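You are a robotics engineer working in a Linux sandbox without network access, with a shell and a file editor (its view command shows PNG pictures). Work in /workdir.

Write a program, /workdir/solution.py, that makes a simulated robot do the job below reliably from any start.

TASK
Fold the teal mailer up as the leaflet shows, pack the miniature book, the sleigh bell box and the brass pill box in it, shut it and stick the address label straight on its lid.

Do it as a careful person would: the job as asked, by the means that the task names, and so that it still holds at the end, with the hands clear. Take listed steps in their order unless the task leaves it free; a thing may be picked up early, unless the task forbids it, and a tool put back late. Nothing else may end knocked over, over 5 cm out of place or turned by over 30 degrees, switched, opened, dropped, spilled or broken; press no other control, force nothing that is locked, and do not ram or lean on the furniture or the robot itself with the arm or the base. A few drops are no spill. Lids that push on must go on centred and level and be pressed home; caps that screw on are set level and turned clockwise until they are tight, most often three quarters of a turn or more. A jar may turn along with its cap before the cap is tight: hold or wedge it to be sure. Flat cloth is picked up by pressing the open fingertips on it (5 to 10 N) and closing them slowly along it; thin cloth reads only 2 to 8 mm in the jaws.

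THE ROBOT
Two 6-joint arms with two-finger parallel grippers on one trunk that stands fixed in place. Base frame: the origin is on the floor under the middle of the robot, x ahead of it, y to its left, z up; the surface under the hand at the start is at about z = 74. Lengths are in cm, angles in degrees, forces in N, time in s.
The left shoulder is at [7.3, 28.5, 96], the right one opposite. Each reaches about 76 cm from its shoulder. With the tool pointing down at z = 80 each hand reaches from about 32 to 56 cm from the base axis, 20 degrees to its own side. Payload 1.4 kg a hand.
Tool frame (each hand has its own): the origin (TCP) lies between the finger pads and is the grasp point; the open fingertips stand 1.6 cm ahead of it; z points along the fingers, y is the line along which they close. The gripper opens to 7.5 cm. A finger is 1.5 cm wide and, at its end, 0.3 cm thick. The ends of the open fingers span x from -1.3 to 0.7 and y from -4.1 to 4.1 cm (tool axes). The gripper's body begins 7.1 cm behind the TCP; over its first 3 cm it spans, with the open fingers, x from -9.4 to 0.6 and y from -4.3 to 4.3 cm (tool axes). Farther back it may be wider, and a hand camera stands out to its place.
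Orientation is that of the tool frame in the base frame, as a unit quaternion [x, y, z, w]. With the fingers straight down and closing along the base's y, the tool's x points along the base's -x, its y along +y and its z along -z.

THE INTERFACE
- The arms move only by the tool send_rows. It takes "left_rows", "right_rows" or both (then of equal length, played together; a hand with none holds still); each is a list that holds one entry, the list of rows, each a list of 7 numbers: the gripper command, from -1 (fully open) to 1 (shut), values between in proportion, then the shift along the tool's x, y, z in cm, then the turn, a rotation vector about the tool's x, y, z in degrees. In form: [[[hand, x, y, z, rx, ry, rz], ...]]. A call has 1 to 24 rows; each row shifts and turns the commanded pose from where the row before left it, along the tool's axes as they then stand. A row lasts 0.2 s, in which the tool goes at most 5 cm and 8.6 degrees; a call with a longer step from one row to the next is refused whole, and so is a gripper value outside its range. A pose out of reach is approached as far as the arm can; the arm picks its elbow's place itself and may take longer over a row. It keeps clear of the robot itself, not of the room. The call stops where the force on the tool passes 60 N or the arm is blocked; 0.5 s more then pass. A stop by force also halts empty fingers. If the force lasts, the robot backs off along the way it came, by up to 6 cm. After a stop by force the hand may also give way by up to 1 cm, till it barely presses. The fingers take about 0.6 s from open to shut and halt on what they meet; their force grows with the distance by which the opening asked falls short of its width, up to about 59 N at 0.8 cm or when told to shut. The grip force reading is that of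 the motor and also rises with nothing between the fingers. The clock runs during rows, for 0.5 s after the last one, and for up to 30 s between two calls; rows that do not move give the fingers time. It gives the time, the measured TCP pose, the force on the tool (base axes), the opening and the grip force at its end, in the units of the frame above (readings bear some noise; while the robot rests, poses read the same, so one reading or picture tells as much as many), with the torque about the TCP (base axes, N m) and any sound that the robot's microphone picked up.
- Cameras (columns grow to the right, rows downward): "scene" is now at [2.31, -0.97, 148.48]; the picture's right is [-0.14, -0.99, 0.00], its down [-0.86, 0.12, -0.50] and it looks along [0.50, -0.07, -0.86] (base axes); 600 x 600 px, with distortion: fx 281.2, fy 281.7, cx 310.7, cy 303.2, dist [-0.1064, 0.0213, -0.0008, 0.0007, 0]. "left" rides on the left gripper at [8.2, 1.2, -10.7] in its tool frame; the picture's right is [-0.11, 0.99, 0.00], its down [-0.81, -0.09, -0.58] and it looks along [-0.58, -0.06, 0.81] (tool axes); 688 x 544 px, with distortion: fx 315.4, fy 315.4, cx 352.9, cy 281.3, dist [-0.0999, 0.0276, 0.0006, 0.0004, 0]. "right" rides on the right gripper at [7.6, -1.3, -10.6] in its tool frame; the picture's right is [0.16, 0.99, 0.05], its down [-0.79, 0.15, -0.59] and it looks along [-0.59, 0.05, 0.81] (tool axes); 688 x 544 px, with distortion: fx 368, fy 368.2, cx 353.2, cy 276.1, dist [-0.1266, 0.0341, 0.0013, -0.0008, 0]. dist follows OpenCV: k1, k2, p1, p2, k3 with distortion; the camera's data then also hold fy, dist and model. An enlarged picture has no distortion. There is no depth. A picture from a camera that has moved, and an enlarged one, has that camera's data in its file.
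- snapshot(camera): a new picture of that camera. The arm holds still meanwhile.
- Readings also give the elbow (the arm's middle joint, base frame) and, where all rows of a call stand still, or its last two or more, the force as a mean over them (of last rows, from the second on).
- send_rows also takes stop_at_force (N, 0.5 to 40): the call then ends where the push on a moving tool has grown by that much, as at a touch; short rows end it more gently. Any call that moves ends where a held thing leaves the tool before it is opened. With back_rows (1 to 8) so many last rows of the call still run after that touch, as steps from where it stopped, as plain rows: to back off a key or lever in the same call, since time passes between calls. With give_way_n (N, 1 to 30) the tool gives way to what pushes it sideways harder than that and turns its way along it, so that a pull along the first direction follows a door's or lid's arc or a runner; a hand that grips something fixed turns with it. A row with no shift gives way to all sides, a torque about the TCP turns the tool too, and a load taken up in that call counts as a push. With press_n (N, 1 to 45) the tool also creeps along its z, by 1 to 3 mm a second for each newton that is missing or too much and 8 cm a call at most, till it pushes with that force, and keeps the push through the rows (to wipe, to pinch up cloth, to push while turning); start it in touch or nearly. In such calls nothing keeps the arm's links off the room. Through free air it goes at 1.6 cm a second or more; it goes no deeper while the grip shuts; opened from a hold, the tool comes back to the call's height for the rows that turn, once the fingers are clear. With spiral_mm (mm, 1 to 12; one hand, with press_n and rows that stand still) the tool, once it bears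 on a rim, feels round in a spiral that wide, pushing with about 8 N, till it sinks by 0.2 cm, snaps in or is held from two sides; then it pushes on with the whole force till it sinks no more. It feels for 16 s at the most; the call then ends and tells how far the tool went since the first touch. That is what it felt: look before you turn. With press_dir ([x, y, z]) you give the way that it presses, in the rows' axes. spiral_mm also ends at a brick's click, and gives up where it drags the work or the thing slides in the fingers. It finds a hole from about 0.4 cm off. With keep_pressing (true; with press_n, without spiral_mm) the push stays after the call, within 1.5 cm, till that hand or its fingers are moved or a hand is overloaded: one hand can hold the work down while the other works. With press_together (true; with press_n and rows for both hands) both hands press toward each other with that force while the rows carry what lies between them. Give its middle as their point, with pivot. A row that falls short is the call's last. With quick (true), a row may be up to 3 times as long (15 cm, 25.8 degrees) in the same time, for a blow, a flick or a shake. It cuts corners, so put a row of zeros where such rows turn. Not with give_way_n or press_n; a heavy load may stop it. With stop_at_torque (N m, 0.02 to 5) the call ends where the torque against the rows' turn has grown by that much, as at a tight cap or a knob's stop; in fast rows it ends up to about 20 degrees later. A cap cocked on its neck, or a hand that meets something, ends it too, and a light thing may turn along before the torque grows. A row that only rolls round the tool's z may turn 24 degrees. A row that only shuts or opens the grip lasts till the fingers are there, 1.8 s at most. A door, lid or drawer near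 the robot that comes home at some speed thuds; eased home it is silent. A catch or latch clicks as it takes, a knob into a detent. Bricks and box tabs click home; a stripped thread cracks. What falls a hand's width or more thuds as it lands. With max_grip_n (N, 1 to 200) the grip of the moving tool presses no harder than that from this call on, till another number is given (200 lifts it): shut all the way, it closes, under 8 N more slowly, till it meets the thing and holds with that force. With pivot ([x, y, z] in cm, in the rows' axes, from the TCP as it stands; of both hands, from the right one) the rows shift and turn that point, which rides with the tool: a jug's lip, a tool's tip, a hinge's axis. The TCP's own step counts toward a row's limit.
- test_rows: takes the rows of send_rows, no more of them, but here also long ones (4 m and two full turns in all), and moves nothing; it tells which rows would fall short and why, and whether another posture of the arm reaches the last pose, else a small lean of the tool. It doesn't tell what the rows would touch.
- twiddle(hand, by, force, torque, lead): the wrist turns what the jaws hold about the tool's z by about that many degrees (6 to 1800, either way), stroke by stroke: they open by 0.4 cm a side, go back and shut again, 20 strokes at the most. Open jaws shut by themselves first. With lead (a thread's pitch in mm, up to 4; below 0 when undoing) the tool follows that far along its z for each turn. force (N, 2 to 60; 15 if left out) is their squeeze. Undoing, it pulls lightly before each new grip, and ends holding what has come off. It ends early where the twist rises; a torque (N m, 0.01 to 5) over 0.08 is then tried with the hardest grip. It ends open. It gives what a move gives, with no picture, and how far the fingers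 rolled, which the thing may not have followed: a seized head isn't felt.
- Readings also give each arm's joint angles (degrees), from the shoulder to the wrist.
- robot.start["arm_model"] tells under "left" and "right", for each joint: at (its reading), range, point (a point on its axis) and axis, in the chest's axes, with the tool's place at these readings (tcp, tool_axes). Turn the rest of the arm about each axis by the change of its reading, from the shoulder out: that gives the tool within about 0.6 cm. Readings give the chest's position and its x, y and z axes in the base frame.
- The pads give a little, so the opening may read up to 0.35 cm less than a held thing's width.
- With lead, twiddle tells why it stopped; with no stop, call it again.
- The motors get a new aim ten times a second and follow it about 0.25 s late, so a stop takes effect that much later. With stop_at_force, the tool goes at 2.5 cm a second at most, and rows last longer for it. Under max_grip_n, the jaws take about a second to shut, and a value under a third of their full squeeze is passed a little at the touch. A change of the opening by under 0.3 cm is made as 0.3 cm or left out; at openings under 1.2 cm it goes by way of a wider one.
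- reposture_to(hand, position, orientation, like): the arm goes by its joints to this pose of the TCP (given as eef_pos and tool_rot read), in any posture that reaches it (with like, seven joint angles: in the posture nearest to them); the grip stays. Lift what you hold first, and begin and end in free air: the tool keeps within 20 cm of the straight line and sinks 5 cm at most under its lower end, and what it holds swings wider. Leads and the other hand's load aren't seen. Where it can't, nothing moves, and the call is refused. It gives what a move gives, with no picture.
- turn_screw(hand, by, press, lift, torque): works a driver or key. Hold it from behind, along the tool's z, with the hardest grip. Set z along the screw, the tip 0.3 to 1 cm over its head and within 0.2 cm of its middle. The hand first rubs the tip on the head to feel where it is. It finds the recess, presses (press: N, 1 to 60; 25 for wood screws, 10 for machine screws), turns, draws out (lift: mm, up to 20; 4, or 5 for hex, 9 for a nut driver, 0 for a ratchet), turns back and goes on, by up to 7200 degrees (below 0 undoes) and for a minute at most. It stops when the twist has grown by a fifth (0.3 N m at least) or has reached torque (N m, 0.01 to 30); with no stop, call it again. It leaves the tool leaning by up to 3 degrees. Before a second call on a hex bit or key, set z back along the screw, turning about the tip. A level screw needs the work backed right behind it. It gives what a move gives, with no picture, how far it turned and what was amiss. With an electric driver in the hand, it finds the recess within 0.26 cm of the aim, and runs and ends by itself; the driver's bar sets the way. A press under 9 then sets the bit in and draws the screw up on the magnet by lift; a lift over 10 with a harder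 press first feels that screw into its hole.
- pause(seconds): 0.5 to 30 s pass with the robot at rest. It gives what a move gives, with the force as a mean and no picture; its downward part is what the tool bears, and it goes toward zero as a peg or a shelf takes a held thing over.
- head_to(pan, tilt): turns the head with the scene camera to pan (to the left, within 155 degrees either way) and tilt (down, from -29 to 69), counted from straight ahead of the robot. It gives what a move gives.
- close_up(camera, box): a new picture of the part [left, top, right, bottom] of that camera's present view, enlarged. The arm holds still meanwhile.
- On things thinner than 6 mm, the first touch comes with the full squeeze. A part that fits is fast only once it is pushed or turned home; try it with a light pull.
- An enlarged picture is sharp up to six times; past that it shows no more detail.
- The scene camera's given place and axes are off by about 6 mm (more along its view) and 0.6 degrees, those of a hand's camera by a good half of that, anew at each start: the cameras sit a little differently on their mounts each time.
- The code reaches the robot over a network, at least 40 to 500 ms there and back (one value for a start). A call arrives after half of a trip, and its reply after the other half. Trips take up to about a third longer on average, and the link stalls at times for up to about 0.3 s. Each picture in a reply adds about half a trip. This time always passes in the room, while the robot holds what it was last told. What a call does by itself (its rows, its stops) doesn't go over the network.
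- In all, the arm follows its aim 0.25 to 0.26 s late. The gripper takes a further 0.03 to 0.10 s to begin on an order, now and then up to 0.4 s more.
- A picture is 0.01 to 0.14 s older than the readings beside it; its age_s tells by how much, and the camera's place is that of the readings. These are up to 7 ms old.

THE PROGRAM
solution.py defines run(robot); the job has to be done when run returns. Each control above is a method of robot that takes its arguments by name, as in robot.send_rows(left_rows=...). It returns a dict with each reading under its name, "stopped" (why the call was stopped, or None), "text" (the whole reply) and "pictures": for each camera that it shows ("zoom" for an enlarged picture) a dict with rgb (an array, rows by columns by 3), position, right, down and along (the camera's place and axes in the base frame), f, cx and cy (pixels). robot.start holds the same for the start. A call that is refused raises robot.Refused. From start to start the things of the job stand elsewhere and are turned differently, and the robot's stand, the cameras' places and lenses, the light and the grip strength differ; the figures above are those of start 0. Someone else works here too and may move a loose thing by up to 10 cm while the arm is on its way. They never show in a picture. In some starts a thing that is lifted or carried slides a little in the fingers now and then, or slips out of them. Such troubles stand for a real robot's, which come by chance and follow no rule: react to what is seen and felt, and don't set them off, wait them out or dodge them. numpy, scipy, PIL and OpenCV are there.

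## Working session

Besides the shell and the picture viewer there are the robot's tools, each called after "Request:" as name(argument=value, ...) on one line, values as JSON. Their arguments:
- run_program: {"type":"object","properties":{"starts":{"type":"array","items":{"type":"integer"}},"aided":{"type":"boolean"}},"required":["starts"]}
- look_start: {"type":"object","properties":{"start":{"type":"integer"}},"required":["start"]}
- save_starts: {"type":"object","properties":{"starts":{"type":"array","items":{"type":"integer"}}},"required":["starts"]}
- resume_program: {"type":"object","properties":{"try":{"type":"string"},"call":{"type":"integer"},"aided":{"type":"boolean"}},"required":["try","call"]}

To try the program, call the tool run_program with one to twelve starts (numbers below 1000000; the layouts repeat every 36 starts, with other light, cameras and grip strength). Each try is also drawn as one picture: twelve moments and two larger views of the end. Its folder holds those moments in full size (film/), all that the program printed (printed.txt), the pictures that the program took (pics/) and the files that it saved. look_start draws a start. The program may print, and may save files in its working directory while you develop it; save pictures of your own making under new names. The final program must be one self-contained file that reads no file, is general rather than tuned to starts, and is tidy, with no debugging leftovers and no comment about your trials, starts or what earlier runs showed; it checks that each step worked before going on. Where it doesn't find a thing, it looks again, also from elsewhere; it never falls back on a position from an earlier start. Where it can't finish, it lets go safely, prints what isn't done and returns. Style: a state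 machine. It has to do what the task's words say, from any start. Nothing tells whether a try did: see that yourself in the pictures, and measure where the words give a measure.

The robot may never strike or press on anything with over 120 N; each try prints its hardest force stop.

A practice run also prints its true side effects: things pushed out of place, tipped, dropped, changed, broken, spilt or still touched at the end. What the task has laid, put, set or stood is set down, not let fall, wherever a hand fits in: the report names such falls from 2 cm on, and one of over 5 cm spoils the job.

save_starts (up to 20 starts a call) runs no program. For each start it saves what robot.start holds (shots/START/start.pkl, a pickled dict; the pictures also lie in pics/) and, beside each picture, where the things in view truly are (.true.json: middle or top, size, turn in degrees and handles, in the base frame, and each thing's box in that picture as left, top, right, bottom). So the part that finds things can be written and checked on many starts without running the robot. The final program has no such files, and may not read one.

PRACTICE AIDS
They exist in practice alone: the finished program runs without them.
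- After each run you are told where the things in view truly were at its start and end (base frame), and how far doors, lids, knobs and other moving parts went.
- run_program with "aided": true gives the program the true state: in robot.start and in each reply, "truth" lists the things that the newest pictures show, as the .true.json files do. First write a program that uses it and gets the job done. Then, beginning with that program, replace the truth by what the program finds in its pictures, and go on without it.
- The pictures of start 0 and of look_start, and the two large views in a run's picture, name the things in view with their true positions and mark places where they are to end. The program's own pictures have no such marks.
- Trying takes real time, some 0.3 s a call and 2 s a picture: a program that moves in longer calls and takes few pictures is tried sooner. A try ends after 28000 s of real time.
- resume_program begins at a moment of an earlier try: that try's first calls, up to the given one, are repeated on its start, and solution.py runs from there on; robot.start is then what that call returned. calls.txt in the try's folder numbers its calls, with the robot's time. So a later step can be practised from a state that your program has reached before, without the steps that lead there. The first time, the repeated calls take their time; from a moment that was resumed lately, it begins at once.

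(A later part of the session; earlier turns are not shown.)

```bash
cd /workdir && ls && cat src/j_label.py && cat src/k_main.py
```

```text
a0.txt
a1.txt
all.py
all.txt
build.sh
cal1.py
cal2.py
cal3.py
cal4.py
cartons.pkl
dj.py
dry.py
e.py
ed.py
exp1.py
exp2.py
exp3.py
final.py
geo.py
grid.py
it.py
it2.py
it3.py
k1.py
keep.py
lay.py
lg
ll
log.txt
lp.py
ls_
lx
ly
mont.py
moved.py
o1.txt
o2.txt
opt.py
ov.py
palms.py
pics
pk.py
po.py
pr.py
probe.py
ratio.py
rolls.py
rolls2.py
runs
sag.py
shots
slid.py
slide.py
sol_120.py
solution.py
src
src_119
src_120
src_bak_086
src_old
start0
sub.py
t.py
t1.py
t2.py
t3.py
t4.py
t5.py
t6.py
t7.py
te.py
tips.py
top.py
tr.py
tt.py
vt.py
wings.py
y0.py
y_clean.py
zs.py


# ---- Labelling -------------------------------------------------------------------------------------------------------

ON_LID = pose(p=(0, 0.35, HIGH + CARD))


def shade(picture, label, rows):
    """The brightness of the feeder's top along some rows of the label's frame."""
    return np.median(sample(picture.rgb, picture.project(apply(label, block(range(-4, 5), rows, (0,))))[None]))


class Labelling(Closing):
    """Peels the label off its feeder by a front corner, lays it on the lid and presses it down."""

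    corner, pinch, nip = 3.3, np.eye(3), (-1.9, 0.5)

    def on_label(self, frame, y, z, opening=0.0, push=(0, 0, 0)):
        """The left hand's station with its lower fingertip in line with the label's corner."""
        spot = fingertip(self.pinch, -Z - Y, opening)
        return Station(frame @ tip_at((self.corner, y, z), self.pinch, spot), opening, frame[:3, :3] @ push)

    def over_label(self, frame, opening, lift, force=0.0):
        """The left hand's station, stood upright, with its far fingertip over the label's middle strip."""
        R = turn(X, math.degrees(math.acos(abs(self.pinch[2, 1]))) - 98) @ self.pinch
        return Station(frame @ tip_at((self.corner, 1.2, lift), R, fingertip(R, Y, opening)), opening, -force * Z)

    def peeled(self, angle):
        """The frame of the label's pinched side once it is bent up by an angle."""
        side = np.sign(self.corner)
        return self.label @ about(side * LABEL_X / 3 * X, -side * Y, angle)

    def plan_pinch(self, places):
        """Chooses how to pinch the label, and the first of the box's places at which the arm can lay it so."""
        arm, obstacles = self.rig.left, Boxes(self.fixtures.values())

        def merit(option):
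            k, side, bend, skew = option
            self.corner, self.pinch = 3.3 * side, turn(X, -bend) @ pointing(turn(Z, skew) @ -Y, side * X)
            stations = [self.on_label(self.label, -5, 1, OPEN), self.on_label(self.label, -2, 8),
                        self.on_label(self.peeled(30), -2, 1),
                        self.on_label(places[k] @ ON_LID, 0.5, 8), self.on_label(places[k] @ ON_LID, -2, 0.5),
                        self.over_label(places[k] @ ON_LID, 3.0, 2.0)]
            room = min(1.6, *(arm.room(station.pose, obstacles) for station in stations))
            return room - 0.15 * k - 0.02 * bend - 0.02 * abs(skew)

        best = max(product(range(len(places)), (1, -1), (50, 60, 70, 77), (0, -15, 15, -30, 30)), key=merit)
        log('pinch', best, merit(best) + 1)
        merit(best)
        return places[best[0]]

    def face_label(self):
        """Turns the shut box, if need be, so that the left arm can bring the label onto it."""
        self.look()
        if not self.find_label(self.rig.picture()):
            self.turn_head(*((15, 58), (0, 62))[self.attempt % 2])
            return False
        others = [self.best_place(pose(turn(Z, yaw), (42, 6, self.table)), []) for yaw in (-90, -103, -116, -129)]
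        place = self.plan_pinch([self.mailer.T, *others])
        if place is self.mailer.T:
            return True
        self.drag(place, [[(s * 10.5, 0, 5, 90 - 90 * s) for s in (-1, 1)]], squeeze=7)
        return apart(self.mailer.T, place)[1] < 6

    def scoop_label(self):
        """Bends the label's overhanging strip up with the lower finger and shuts the fingers on it."""
        arm, at = self.rig.left, partial(self.on_label, self.label)
        sine, cosine = np.abs(self.pinch[1:, 1])
        depth, hinge = min(1.5, OPEN * cosine - 0.6), np.array([-LABEL_Y / 3, 0])
        under = [hinge + polar(2 * LABEL_Y / 3, 180 - angle) + (depth * cosine / sine + 0.45, -depth)
                 for angle in (0, 15, 25, 36)]
        nip = hinge + (0.7 + 0.2 * self.attempt) * np.array([-cosine, sine])
        self.swing({arm: at(-5.2, 2.5, OPEN)})
        self.rig.move({arm: [at(y, z, OPEN) for y, z in [(-5.2, -0.3), (-4.7, -depth), *under]]}, 3)
        self.peek('scooped', arm)
        nipping = [at(*nip + (-0.1, 0.05), 1.5)] * 3 + [at(*nip, 0, 1.5 * self.pinch[:, 2])] * 5
        self.rig.move({arm: nipping}, 2, max_grip_n=200)

    def peel_label(self):
        """Pinches the label and lifts it until the pull gives way; the hand's camera checks the bare feeder."""
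        arm = self.rig.left
        if self.label_on_lid() is not None:
            return True
        if not self.find_label(self.rig.picture()):
            return False
        obstacles = self.obstacles(arm)
        views = [arm.within_reach(tip_at(self.label[:3, 3] + [1, 2, 6], turn(Z, heading) @ hand((-11, 4))), TIP, 6, 50)
                 for heading in (-70, -40, -100, 0, 90)]
        self.swing({arm: Station(max(views, key=lambda T: min(arm.room(T, obstacles), 3)), OPEN)})
        self.rig.wait()
        before = self.rig.picture(arm)
        label, _ = match_label(before, self.label, 3, 0.2, range(-20, 21, 2))
        label, match = match_label(before, label, 0.5, 0.07, np.arange(-1.5, 1.6, 0.5))
        log('label', label[:3, 3], rotvec(label)[2], match)
        if match < 0.25:
            raise Trouble("the label does not show in the hand's camera")
        self.label, at = label, partial(self.on_label, label)
        self.plan_pinch([self.mailer.T])
        self.scoop_label()
        self.nip = y, z = apply(inv(label) @ arm.pose(), TIP)[1:]
        log('nip', y, z, arm.opening)
        for angle, force in ((6, 2), (12, 3), (18, 4), (24, 5), (30, 6), (30, 8)):
            self.rig.move({arm: [self.on_label(self.peeled(angle), y, z, 0, force * Z)] * 2}, 2)
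            log('peel', angle, apply(inv(label) @ arm.pose(), TIP), arm.opening, arm.pushing())
            if force > 3 and arm.pushing()[2] < 0.45 * force:
                break
        else:
            raise Trouble("the label does not come off its feeder")
        self.rig.move({arm: [self.on_label(self.peeled(angle), y, z + 3), at(y - 0.5, 9)]}, 5)
        after = self.rig.picture(arm)
        was, now = (shade(picture, label, (0, 2, 4)) for picture in (before, after))
        bare = shade(after, label, (6, 7, 8))
        log('peeled', was, now, bare, true_of('address label'), true_of('feeder'))
        if now > max(0.7 * was, 1.7 * bare):
            raise Trouble("the label is still on its feeder")
        return True

    def lay_label(self):
        """Sets the hanging label's far edge on the lid, lowers the rest and spreads the fingers to free its corner."""
        arm, (y, z) = self.rig.left, self.nip
        if self.label_on_lid() is not None:
            return True
        at, holding = (partial(station, self.mailer.T @ ON_LID) for station in (self.on_label, self.over_label))

        def sloped(angle, lift=0.0):
            back, up = polar(4 * LABEL_Y / 3, angle)
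            return at(y + 4 * LABEL_Y / 3 - back, z + up + lift)

        slope = math.degrees(math.acos(abs(self.pinch[2, 1])))
        self.rig.move({arm: [sloped(slope, 5)]}, 10)
        self.rig.move({arm: [sloped(slope, 1)]}, 5)
        self.rig.move({arm: [sloped(angle) for angle in np.linspace(slope, 0, 6)]}, 2)
        self.peek('laid', arm)
        log(true_of('address label'))
        self.rig.move({arm: [at(y, z + 0.2, 1.5), holding(3.0, 0.7), *[holding(3.0, -0.3, 8)] * 3]}, 3)
        self.peek('held', arm)
        log(true_of('address label'))
        self.rig.move({arm: [holding(opening, -0.3, 8) for opening in (*np.linspace(3.0, OPEN, 12), OPEN, OPEN)]}, 3)
        self.peek('off', arm)
        log(true_of('address label'))
        self.rig.move({arm: [holding(OPEN, 0.5), holding(OPEN, 5)]}, 4)
        self.withdraw(-1)
        return self.label_on_lid() is not None

    def label_on_lid(self):
        """The label's pose on the lid as the head sees it, or None."""
        self.look(slide=3)
        picture = self.overview()
        label, match = match_sketch(picture, teal_of(picture)[..., 1] < 0.15, [(1.0, LABEL)], self.mailer.T @ ON_LID,
                                    3.5, 0.1, range(-12, 13))
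        log('on lid', apply(inv(self.mailer.T), label[:3, 3]), rotvec(inv(self.mailer.T) @ label)[2], match, true_of('address label'))
        return label if match > 0.35 else None

    def press_label(self):
        """Presses the label down spot by spot; tells whether it lies straight and the lid is still shut."""
        arm, label = self.rig.right, self.label_on_lid()
        if label is None:
            return False
        stations = []
        for spot in apply(label, block((-3.3, 0, 3.3), (3.1, 0, -3.1), (0,))):
            up, down = (tip_at(spot + lift * Z, hand((-15, -10))) for lift in (1.5, -0.3))
            stations += [Station(up, 0.0), *[Station(down, 0.0, -4 * Z)] * 3, Station(up, 0.0)]
        self.swing({arm: raised(stations[0], 4)})
        self.rig.move({arm: stations + [raised(stations[-1], 4)]}, 4)
        self.withdraw(1)
        label = self.label_on_lid()
        return label is not None and apart(self.mailer.T, label)[1] < 6 and self.is_shut()


# ---- The state machine -----------------------------------------------------------------------------------------------

# A state's action, which tells whether its check passed, and the state to go back to if not (None: itself).
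State = namedtuple("State", "action fallback", defaults=(None,))
ATTEMPTS = 6


class Job(Labelling):
    """The state machine: each state that passes its check leads to the next one."""

    def __init__(self, robot):
        super().__init__(robot)
        self.troubles = Trouble, robot.Refused, ValueError, cv2.error

    def states(self):
        return {
            "find the blank": State(self.find_blank),
            "survey the table": State(self.survey),
            "calibrate the left arm": State(partial(self.calibrate, -1)),
            "calibrate the right arm": State(partial(self.calibrate, 1)),
            "lay the blank ready": State(self.place_blank),
            "lift the lid's wing": State(self.lift_wing, "lay the blank ready"),
            "crease the front wall": State(self.crease_front, "lay the blank ready"),
            "raise the front wall": State(self.raise_front, "lay the blank ready"),
            "raise the back wall": State(self.raise_back, "lay the blank ready"),
            "fold the right ears in": State(partial(self.fold_ears, 1)),
            "fold the left ears in": State(partial(self.fold_ears, -1)),
            "make room for the right side": State(partial(self.slide_box, (-3, 10), ROOM_FOR_FLAP)),
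            "bend the right side up": State(partial(self.raise_flap, 1), "fold the right ears in"),
            "roll the right side over": State(self.first_side, "fold the left ears in"),
            "set the left ears again": State(partial(self.fold_ears, -1)),
            "make room for the left side": State(partial(self.slide_box, (-10, 3), flipped(ROOM_FOR_FLAP))),
            "bend the left side up": State(partial(self.raise_flap, -1), "set the left ears again"),
            "roll the left side over": State(self.second_side, "make room for the left side"),
            "make room for packing": State(partial(self.slide_box, (-7, 4), ROOM_FOR_PACKING + ROOM_FOR_LID)),
            "pack the pill box": State(partial(self.pack, PILL_BOX, 0)),
            "pack the sleigh bell box": State(partial(self.pack, BELL_BOX, -1)),
            "pack the book": State(partial(self.pack, BOOK, 1)),
            "make room for the lid": State(partial(self.slide_box, (-8, 5), ROOM_FOR_LID)),
            "fold the right wing": State(partial(self.fold_wing, 1)),
            "fold the left wing": State(partial(self.fold_wing, -1)),
            "fold the tuck flap": State(self.fold_tuck),
            "lower the lid": State(self.lower_lid),
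            "shut the lid": State(self.close_lid),
            "turn the box to the label": State(self.face_label),
            "peel the label": State(self.peel_label),
            "lay the label on the lid": State(self.lay_label, "peel the label"),
            "press the label down straight": State(self.press_label),
        }

    def let_go(self):
        """Sets down what a hand carries, frees both hands and takes them to rest."""
        for arm in sorted(self.arms.values(), key=lambda arm: -arm.push[2]):
            T, opening = arm.pose(), min(arm.opening + 1.5, OPEN) if 0.02 < arm.opening - arm.grip else None
            if arm.grip == 0 and arm.opening > 3:
                T = pose(p=(self.table + 0.8 - apply(T, TIP)[2]) * Z) @ T
                with suppress(*self.troubles):
                    self.rig.move({arm: [T]}, 3, stop_at_force=12)
                T = arm.pose()
            with suppress(*self.troubles):
                if T[2, 3] < self.table + 24:
                    clear = pose(p=2 * Z - 6 * T[:3, 2]) @ T
                    self.rig.move({arm: [T, *[Station(T, opening)] * 3, clear]}, 4, max_grip_n=200)
            for _ in range(2):
                with suppress(*self.troubles):
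                    self.rest(arm)
                    break
                with suppress(*self.troubles):
                    self.rig.move({arm: [pose(p=2 * Z - 8 * arm.side * Y) @ arm.pose()]}, 5, stop_at_force=15)

    def run(self, name=None, stop=None):
        states = self.states()
        names, failures = list(states), dict.fromkeys(states, 0)
        name = name or names[0]
        while name and name != stop:
            self.attempt = min(failures[name], 3)
            log('STATE', name, self.attempt or '')
            try:
                passed = states[name].action()
            except self.troubles as trouble:
                log('TROUBLE', [f'{f.name}:{f.lineno}' for f in traceback.extract_tb(trouble.__traceback__)][1:], trouble)
                print(f"Trouble trying to {name}: {trouble}")
                self.let_go()
                passed = False
            failures[name] += not passed
            if failures[name] >= ATTEMPTS:
                self.let_go()
                print("Not done: " + ", ".join(names[names.index(name):]))
                return
            name = [*names, None][names.index(name) + 1] if passed else states[name].fallback or name
            self.checkpoint(name)
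```

```bash
cd /workdir && cat src/f_job.py && cat src/y_try.py && cat build.sh
```

```text
# ---- Looking and calibrating -----------------------------------------------------------------------------------------

def hand(lean=(0, 0), heading=0.0):
    """Fingers down with the gripper's bulge toward the heading, the top leaning by degrees toward (x, y)."""
    return turn([-lean[1], lean[0], 0], 1.0) @ turn(Z, heading) @ DOWN


def tip_at(point, R, spot=TIP):
    """The tool pose that puts a spot of the hand at a point."""
    return pose(R, point - R @ spot)


def backed(station, distance):
    """A station drawn back along the fingers."""
    return Station(station.pose @ pose(p=-distance * Z), station.opening)


def raised(station, height):
    return Station(pose(p=height * Z) @ station.pose, station.opening)


TABLE = block((-200, 200), (-200, 200), (-10, 0))
# Where a hand looks at the blank from: shift from its middle, lean and heading, as for the right hand.
VIEWS = (((0, 0, 14), (-10, -5), 20), ((-6, -6, 10), (0, 0), -20), ((-9, -10, 8), (-20, -20), -50),
         ((6, -10, 7), (-5, 10), 0), ((12, 0, 12), (-25, -10), 30), ((3, 7, 6), (-10, -25), 60),
         ((-5, 6, 10), (10, -20), 95), ((-12, 0, 6), (-25, 0), 120), ((-6, -8, 6), (15, -10), 80),
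         ((-10, -3, 7), (0, -35), 10))


class Bench:
    """What the robot knows of its work, and the moves and looks that all steps share."""

    def __init__(self, robot):
        self.rig = Rig(robot)
        self.arms = self.rig.arms
        self.scene = self.mailer = self.label = None
        self.table, self.fixtures, self.seated, self.attempt = 74.0, {}, set(), 0

    def obstacles(self, arm=None, place=None):
        """The table, the mailer at its own or another place, what stands around and, for an arm, the other hand."""
        boxes = [(pose(p=self.table * Z), TABLE), *self.fixtures.values()]
        if self.mailer:
            place = self.mailer.T if place is None else place
            boxes += zip((place @ T for T in folded(self.mailer.angles).values()), OUTLINES)
        if arm:
            other = self.arms[-arm.side]
            boxes += [(other.aim, block((-10, 1.5), (-5.5, 5.5), (-21, -4))),
                      (other.aim, other.camera_at + block((-8, 3), (-3, 3), (-3, 3)))]
        return Boxes(boxes)

    def swing(self, goals, speed=18.0):
        """Brings hands to their stations or plain poses through free air."""
        ways = {}
        for arm, goal in goals.items():
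            T, grip, _ = goal if isinstance(goal, Station) else Station(goal)
            grip = arm.grip if grip is None else grip
            end, spare = arm.joints_for(arm.within_reach(T))
            if spare < 0.5:
                raise Trouble(f"the {arm.name} hand cannot reach its station (joints {end.round()})")
            ways[arm] = [Station(arm.at(q), grip, np.zeros(3)) for q in arm.way(end, grip, self.obstacles(arm), speed)]
        rows = max(map(len, ways.values()))
        self.rig.follow({arm: way + way[-1:] * (rows - len(way)) for arm, way in ways.items()})

    def rest(self, *arms):
        """Takes hands up and aside, out of the head's view."""
        self.swing({arm: pose(hand((-15, 10 * arm.side)), (28, -47 * arm.side, 103)) for arm in arms})
        for arm in arms:
            if arm.adrift:
                log('anchor', arm.name, arm.reading[:3, 3])
                self.rig.anchor(arm)
                log('anchored', arm.reading[:3, 3])

    def overview(self):
        """An enlarged picture of the mailer from the head."""
        pixels = self.scene.project(np.vstack([*map(apply, self.mailer.places(), OUTLINES)]))
        middle, half = (pixels.min(0) + pixels.max(0)) / 2, np.ptp(pixels, axis=0).max() / 2 + 18
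        return self.rig.picture(box=np.clip([*middle - half, *middle + half], 0, len(self.scene.rgb)))

    def springy(self):
        """Ranges for the bent creases that no rolled side wall locks."""
        locked = {name for s in self.seated for name in NAMES
                  if name in ("front", "back") or name[0] != "wing" and name[1] == s}
        return {name: (0.3 * angle, angle + 30) for name, angle in self.mailer.angles.items()
                if angle > 15 and name not in locked}

    def look(self, ranges=(), slide=1.5, arms=()):
        """Measures the mailer's place and angles anew; ranges bound the creases that may have moved.

        After a poor match it searches the table, and then allows for creases that have sprung back.
        """
        T, angles, results = self.mailer.T, self.mailer.angles, []
        for sprung, lost in product(({}, self.springy()), (False, True)):
            self.mailer.T, self.mailer.angles = T, dict(angles)
            if lost:
                search_mailer(self.mailer, self.rig.picture(), 16, range(-48, 49, 8))
            pictures = [self.overview(), *map(self.rig.picture, arms)]
            expected, matched = track_mailer(self.mailer, pictures, 4 if sprung else slide, sprung | dict(ranges))
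            log('tipshift', *[self.mailer.T[:3, :3].T @ (apply(p.T @ inv(p.arm.mount()), TIP) - apply(p.arm.pose(), TIP)) for p in pictures[1:]]) if arms else 0
            log('LOOK', self.mailer.T[:2, 3].round(1), round(rotvec(self.mailer.T)[2], 1), fmt({k: self.mailer.angles[k] for k in [*sprung, *ranges]}, -1), f'{matched.sum()}/{expected.sum():.0f}', *[f'{nm(n)}:{b}/{a:.0f}' for n, a, b in zip(NAMES, expected, matched) if n in ranges and b < .5 * a], '| true', truth_text())
            merit = matched.sum() - (0.3 if sprung else 0.2) * expected.sum()
            results.append((merit, self.mailer.T, self.mailer.angles))
            if matched.sum() >= 0.6 * expected.sum():
                return
        merit, self.mailer.T, self.mailer.angles = max(results, key=lambda result: result[0])
        if merit < 0:
            self.mailer.T, self.mailer.angles = T, angles
            raise Trouble("the mailer is lost from sight")

    def turn_head(self, pan, tilt):
        self.rig.take(self.rig.robot.head_to(pan=pan, tilt=tilt))
        self.scene = self.rig.picture()

    def find_blank(self):
        """Finds the flat blank, and by its known shape the table's height and the head camera's aim."""
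        self.rest(*self.arms.values())
        self.turn_head(*((0, 62), (20, 55), (-20, 55))[self.attempt % 3])
        mailer = Mailer(pose(p=(42, 0, self.table)))
        if search_mailer(mailer, self.scene, 32, range(0, 360, 8)) < 0.45:
            return False
        self.mailer = mailer
        view = self.overview()
        given = view.T
        expected, matched, _ = fit_mailer(mailer, [view], 3.0, {}, [(1.5, 0.7)], (2.5, 1.5, 0.8, 0.4, 0.2))
        shift = pose(p=given[:3, 3] - view.T[:3, 3])
        mailer.T = shift @ mailer.T
        log('blank', mailer.T[:3, 3], rotvec(mailer.T)[2], matched.sum(), expected.sum(), truth_text())
        if matched.sum() < 0.4 * expected.sum():
            return False
        self.table, self.rig.scene_mount = mailer.T[2, 3], inv(given) @ shift @ view.T
        return True

    def find_label(self, picture):
        """Finds the label on its feeder in a picture from the head."""
        rough, _ = match_label(picture, pose(p=(42, 28, self.table + FEEDER_HIGH)), 36, 0.4, range(-180, 1, 10))
        self.label, match = match_label(picture, rough, 2, 0.2, range(0, 360, 3))
        self.fixtures["feeder"] = self.label, np.vstack([FEEDER, LABEL])
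        log('label', self.label[:3, 3], rotvec(self.label)[2], match, true_of('address label'))
        return match > 0.33

    def survey(self):
        """Finds what stands around the blank: the label's feeder, the tray and the open carton."""
        if self.attempt:
            self.turn_head(*((12, 58), (-12, 58), (0, 52))[self.attempt % 3])
            self.look()
        self.scene = picture = self.rig.picture()
        tops = [find_thing(picture, thing, pose(p=(42, -30, self.table + 2)), 34, 0.25) for thing in THINGS]
        middles = [found[0][:2, 3] for found in tops if found]
        if len(middles) < 2:
            return False
        self.fixtures["tray"] = find_tray(picture, pose(p=(*np.mean(middles, 0), self.table)))
        T, match = find_carton(picture, pose(p=(64, 34, self.table)))
        if match > 0.25:
            self.fixtures["carton"] = T, CARTON
        log({k: (T[:2, 3].round(1), round(rotvec(T)[2])) for k, (T, _) in self.fixtures.items()}, match, true_of('order tray'))
        return self.find_label(picture)

    def sight(self, arm, slack=1.5, reaches=()):
        """Refines an arm's calibration by its camera's view of the mailer, whose angles may be off by some degrees."""
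        self.rig.wait()
        picture = self.rig.picture(arm)
        expected, matched, spread = fit_mailer(self.mailer, [picture], 0.0, dict.fromkeys(NAMES[1:], slack),
                                               [(2.0, 5.0)], (*reaches, 0.8, 0.4, 0.2, 0.2))
        log(arm.name, int(expected.sum()), matched.sum(), 'miss', picture.T[:3, 3] - (arm.pose() @ arm.mount())[:3, 3]); before = apply(arm.pose(), TIP)
        if matched.sum() > max(80, 0.4 * expected.sum()):
            arm.sightings.append((arm.kinematics.solve(arm.reading)[0], arm.play(), picture.T, spread[-6:, -6:]))
            arm.calibrate()
            arm.aim = arm.pose()
        log('sight', arm.name, int(expected.sum()), matched.sum(), apply(picture.T @ inv(arm.mount()), TIP) - before, apply(arm.pose(), TIP) - before) if slack else 0
        return picture

    def calibrate(self, s):
        """Looks at the blank from many poses with one hand and fits that arm's errors."""
        arm, pictures, place = self.arms[s], [], self.mailer.T
        arm.sightings, arm.errors, arm.camera_at = [], 0 * arm.errors, arm.given_mount[:3, 3]
        arm.aim, obstacles = arm.pose(), self.obstacles()
        for shift, lean, heading in VIEWS:
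            middle = apply(place, (0, 5, 0)) + np.multiply(shift, (1, s, 1))
            turns = [hand(np.multiply(lean, (1, s)), s * heading * share) for share in (1, 0.6)]
            views = [arm.within_reach(pose(R, middle + extra), TIP, 6, 50)
                     for extra in (0, 4 * X, 5 * Z, 9 * X, 5 * (X + Z + s * Y), 14 * X) for R in turns]
            with suppress(Trouble):
                self.swing({arm: Station(max(views, key=lambda T: min(arm.room(T, obstacles), 3)), OPEN)})
            pictures.append(self.sight(arm, 0.0, (4.0, 3.0, 2.0) * (len(arm.sightings) < 2) + (1.5,)))
        for _ in range(3):
            arm.camera_at = sight_fingertips(arm, pictures)
            arm.calibrate()
        log(len(arm.sightings), 'camera', arm.camera_at - arm.given_mount[:3, 3], 'zeros', arm.errors[:6].round(1))
        self.rest(arm)
        self.look()
        return len(arm.sightings) >= 6 and apart(place, self.mailer.T)[0] < 0.4


def _peek(self, tag, *arms):
    self.overview()
    if PEEK: [self.rig.picture(arm) for arm in arms]
    self.feel(f'{tag} {truth_text()}', *arms[:1])
def _feel(self, tag, *arms):
    log(tag, *[x for a in arms for x in ('|', apply(inv(self.mailer.T) @ a.pose(), TIP).round(1), (self.mailer.T[:3, :3].T @ a.pushing()).round(1), a.opening)])
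def _checkpoint(self, name):
    self.rig.wait(); pickle.dump((name, plain(self)), open(f'ck{Spy.n:03d}.pkl', 'wb'))
def true_of(name): return [(*t['centre'], t['yaw'], t['tilt']) for t in Spy.truth or [] if name in t['name']][-1:]
Job.peek, Job.feel, Job.checkpoint, PEEK = _peek, _feel, _checkpoint, True
#!/bin/bash
# build.sh ["run:call[:state[:stop]] ..." [state [stop]]]
cd /workdir
{ cat src/*.py; echo "RESUME, FROM, STOP = '$1', '$2', '$3'"; } > solution.py
python3 -c "import runpy;runpy.run_path('solution.py')"
```

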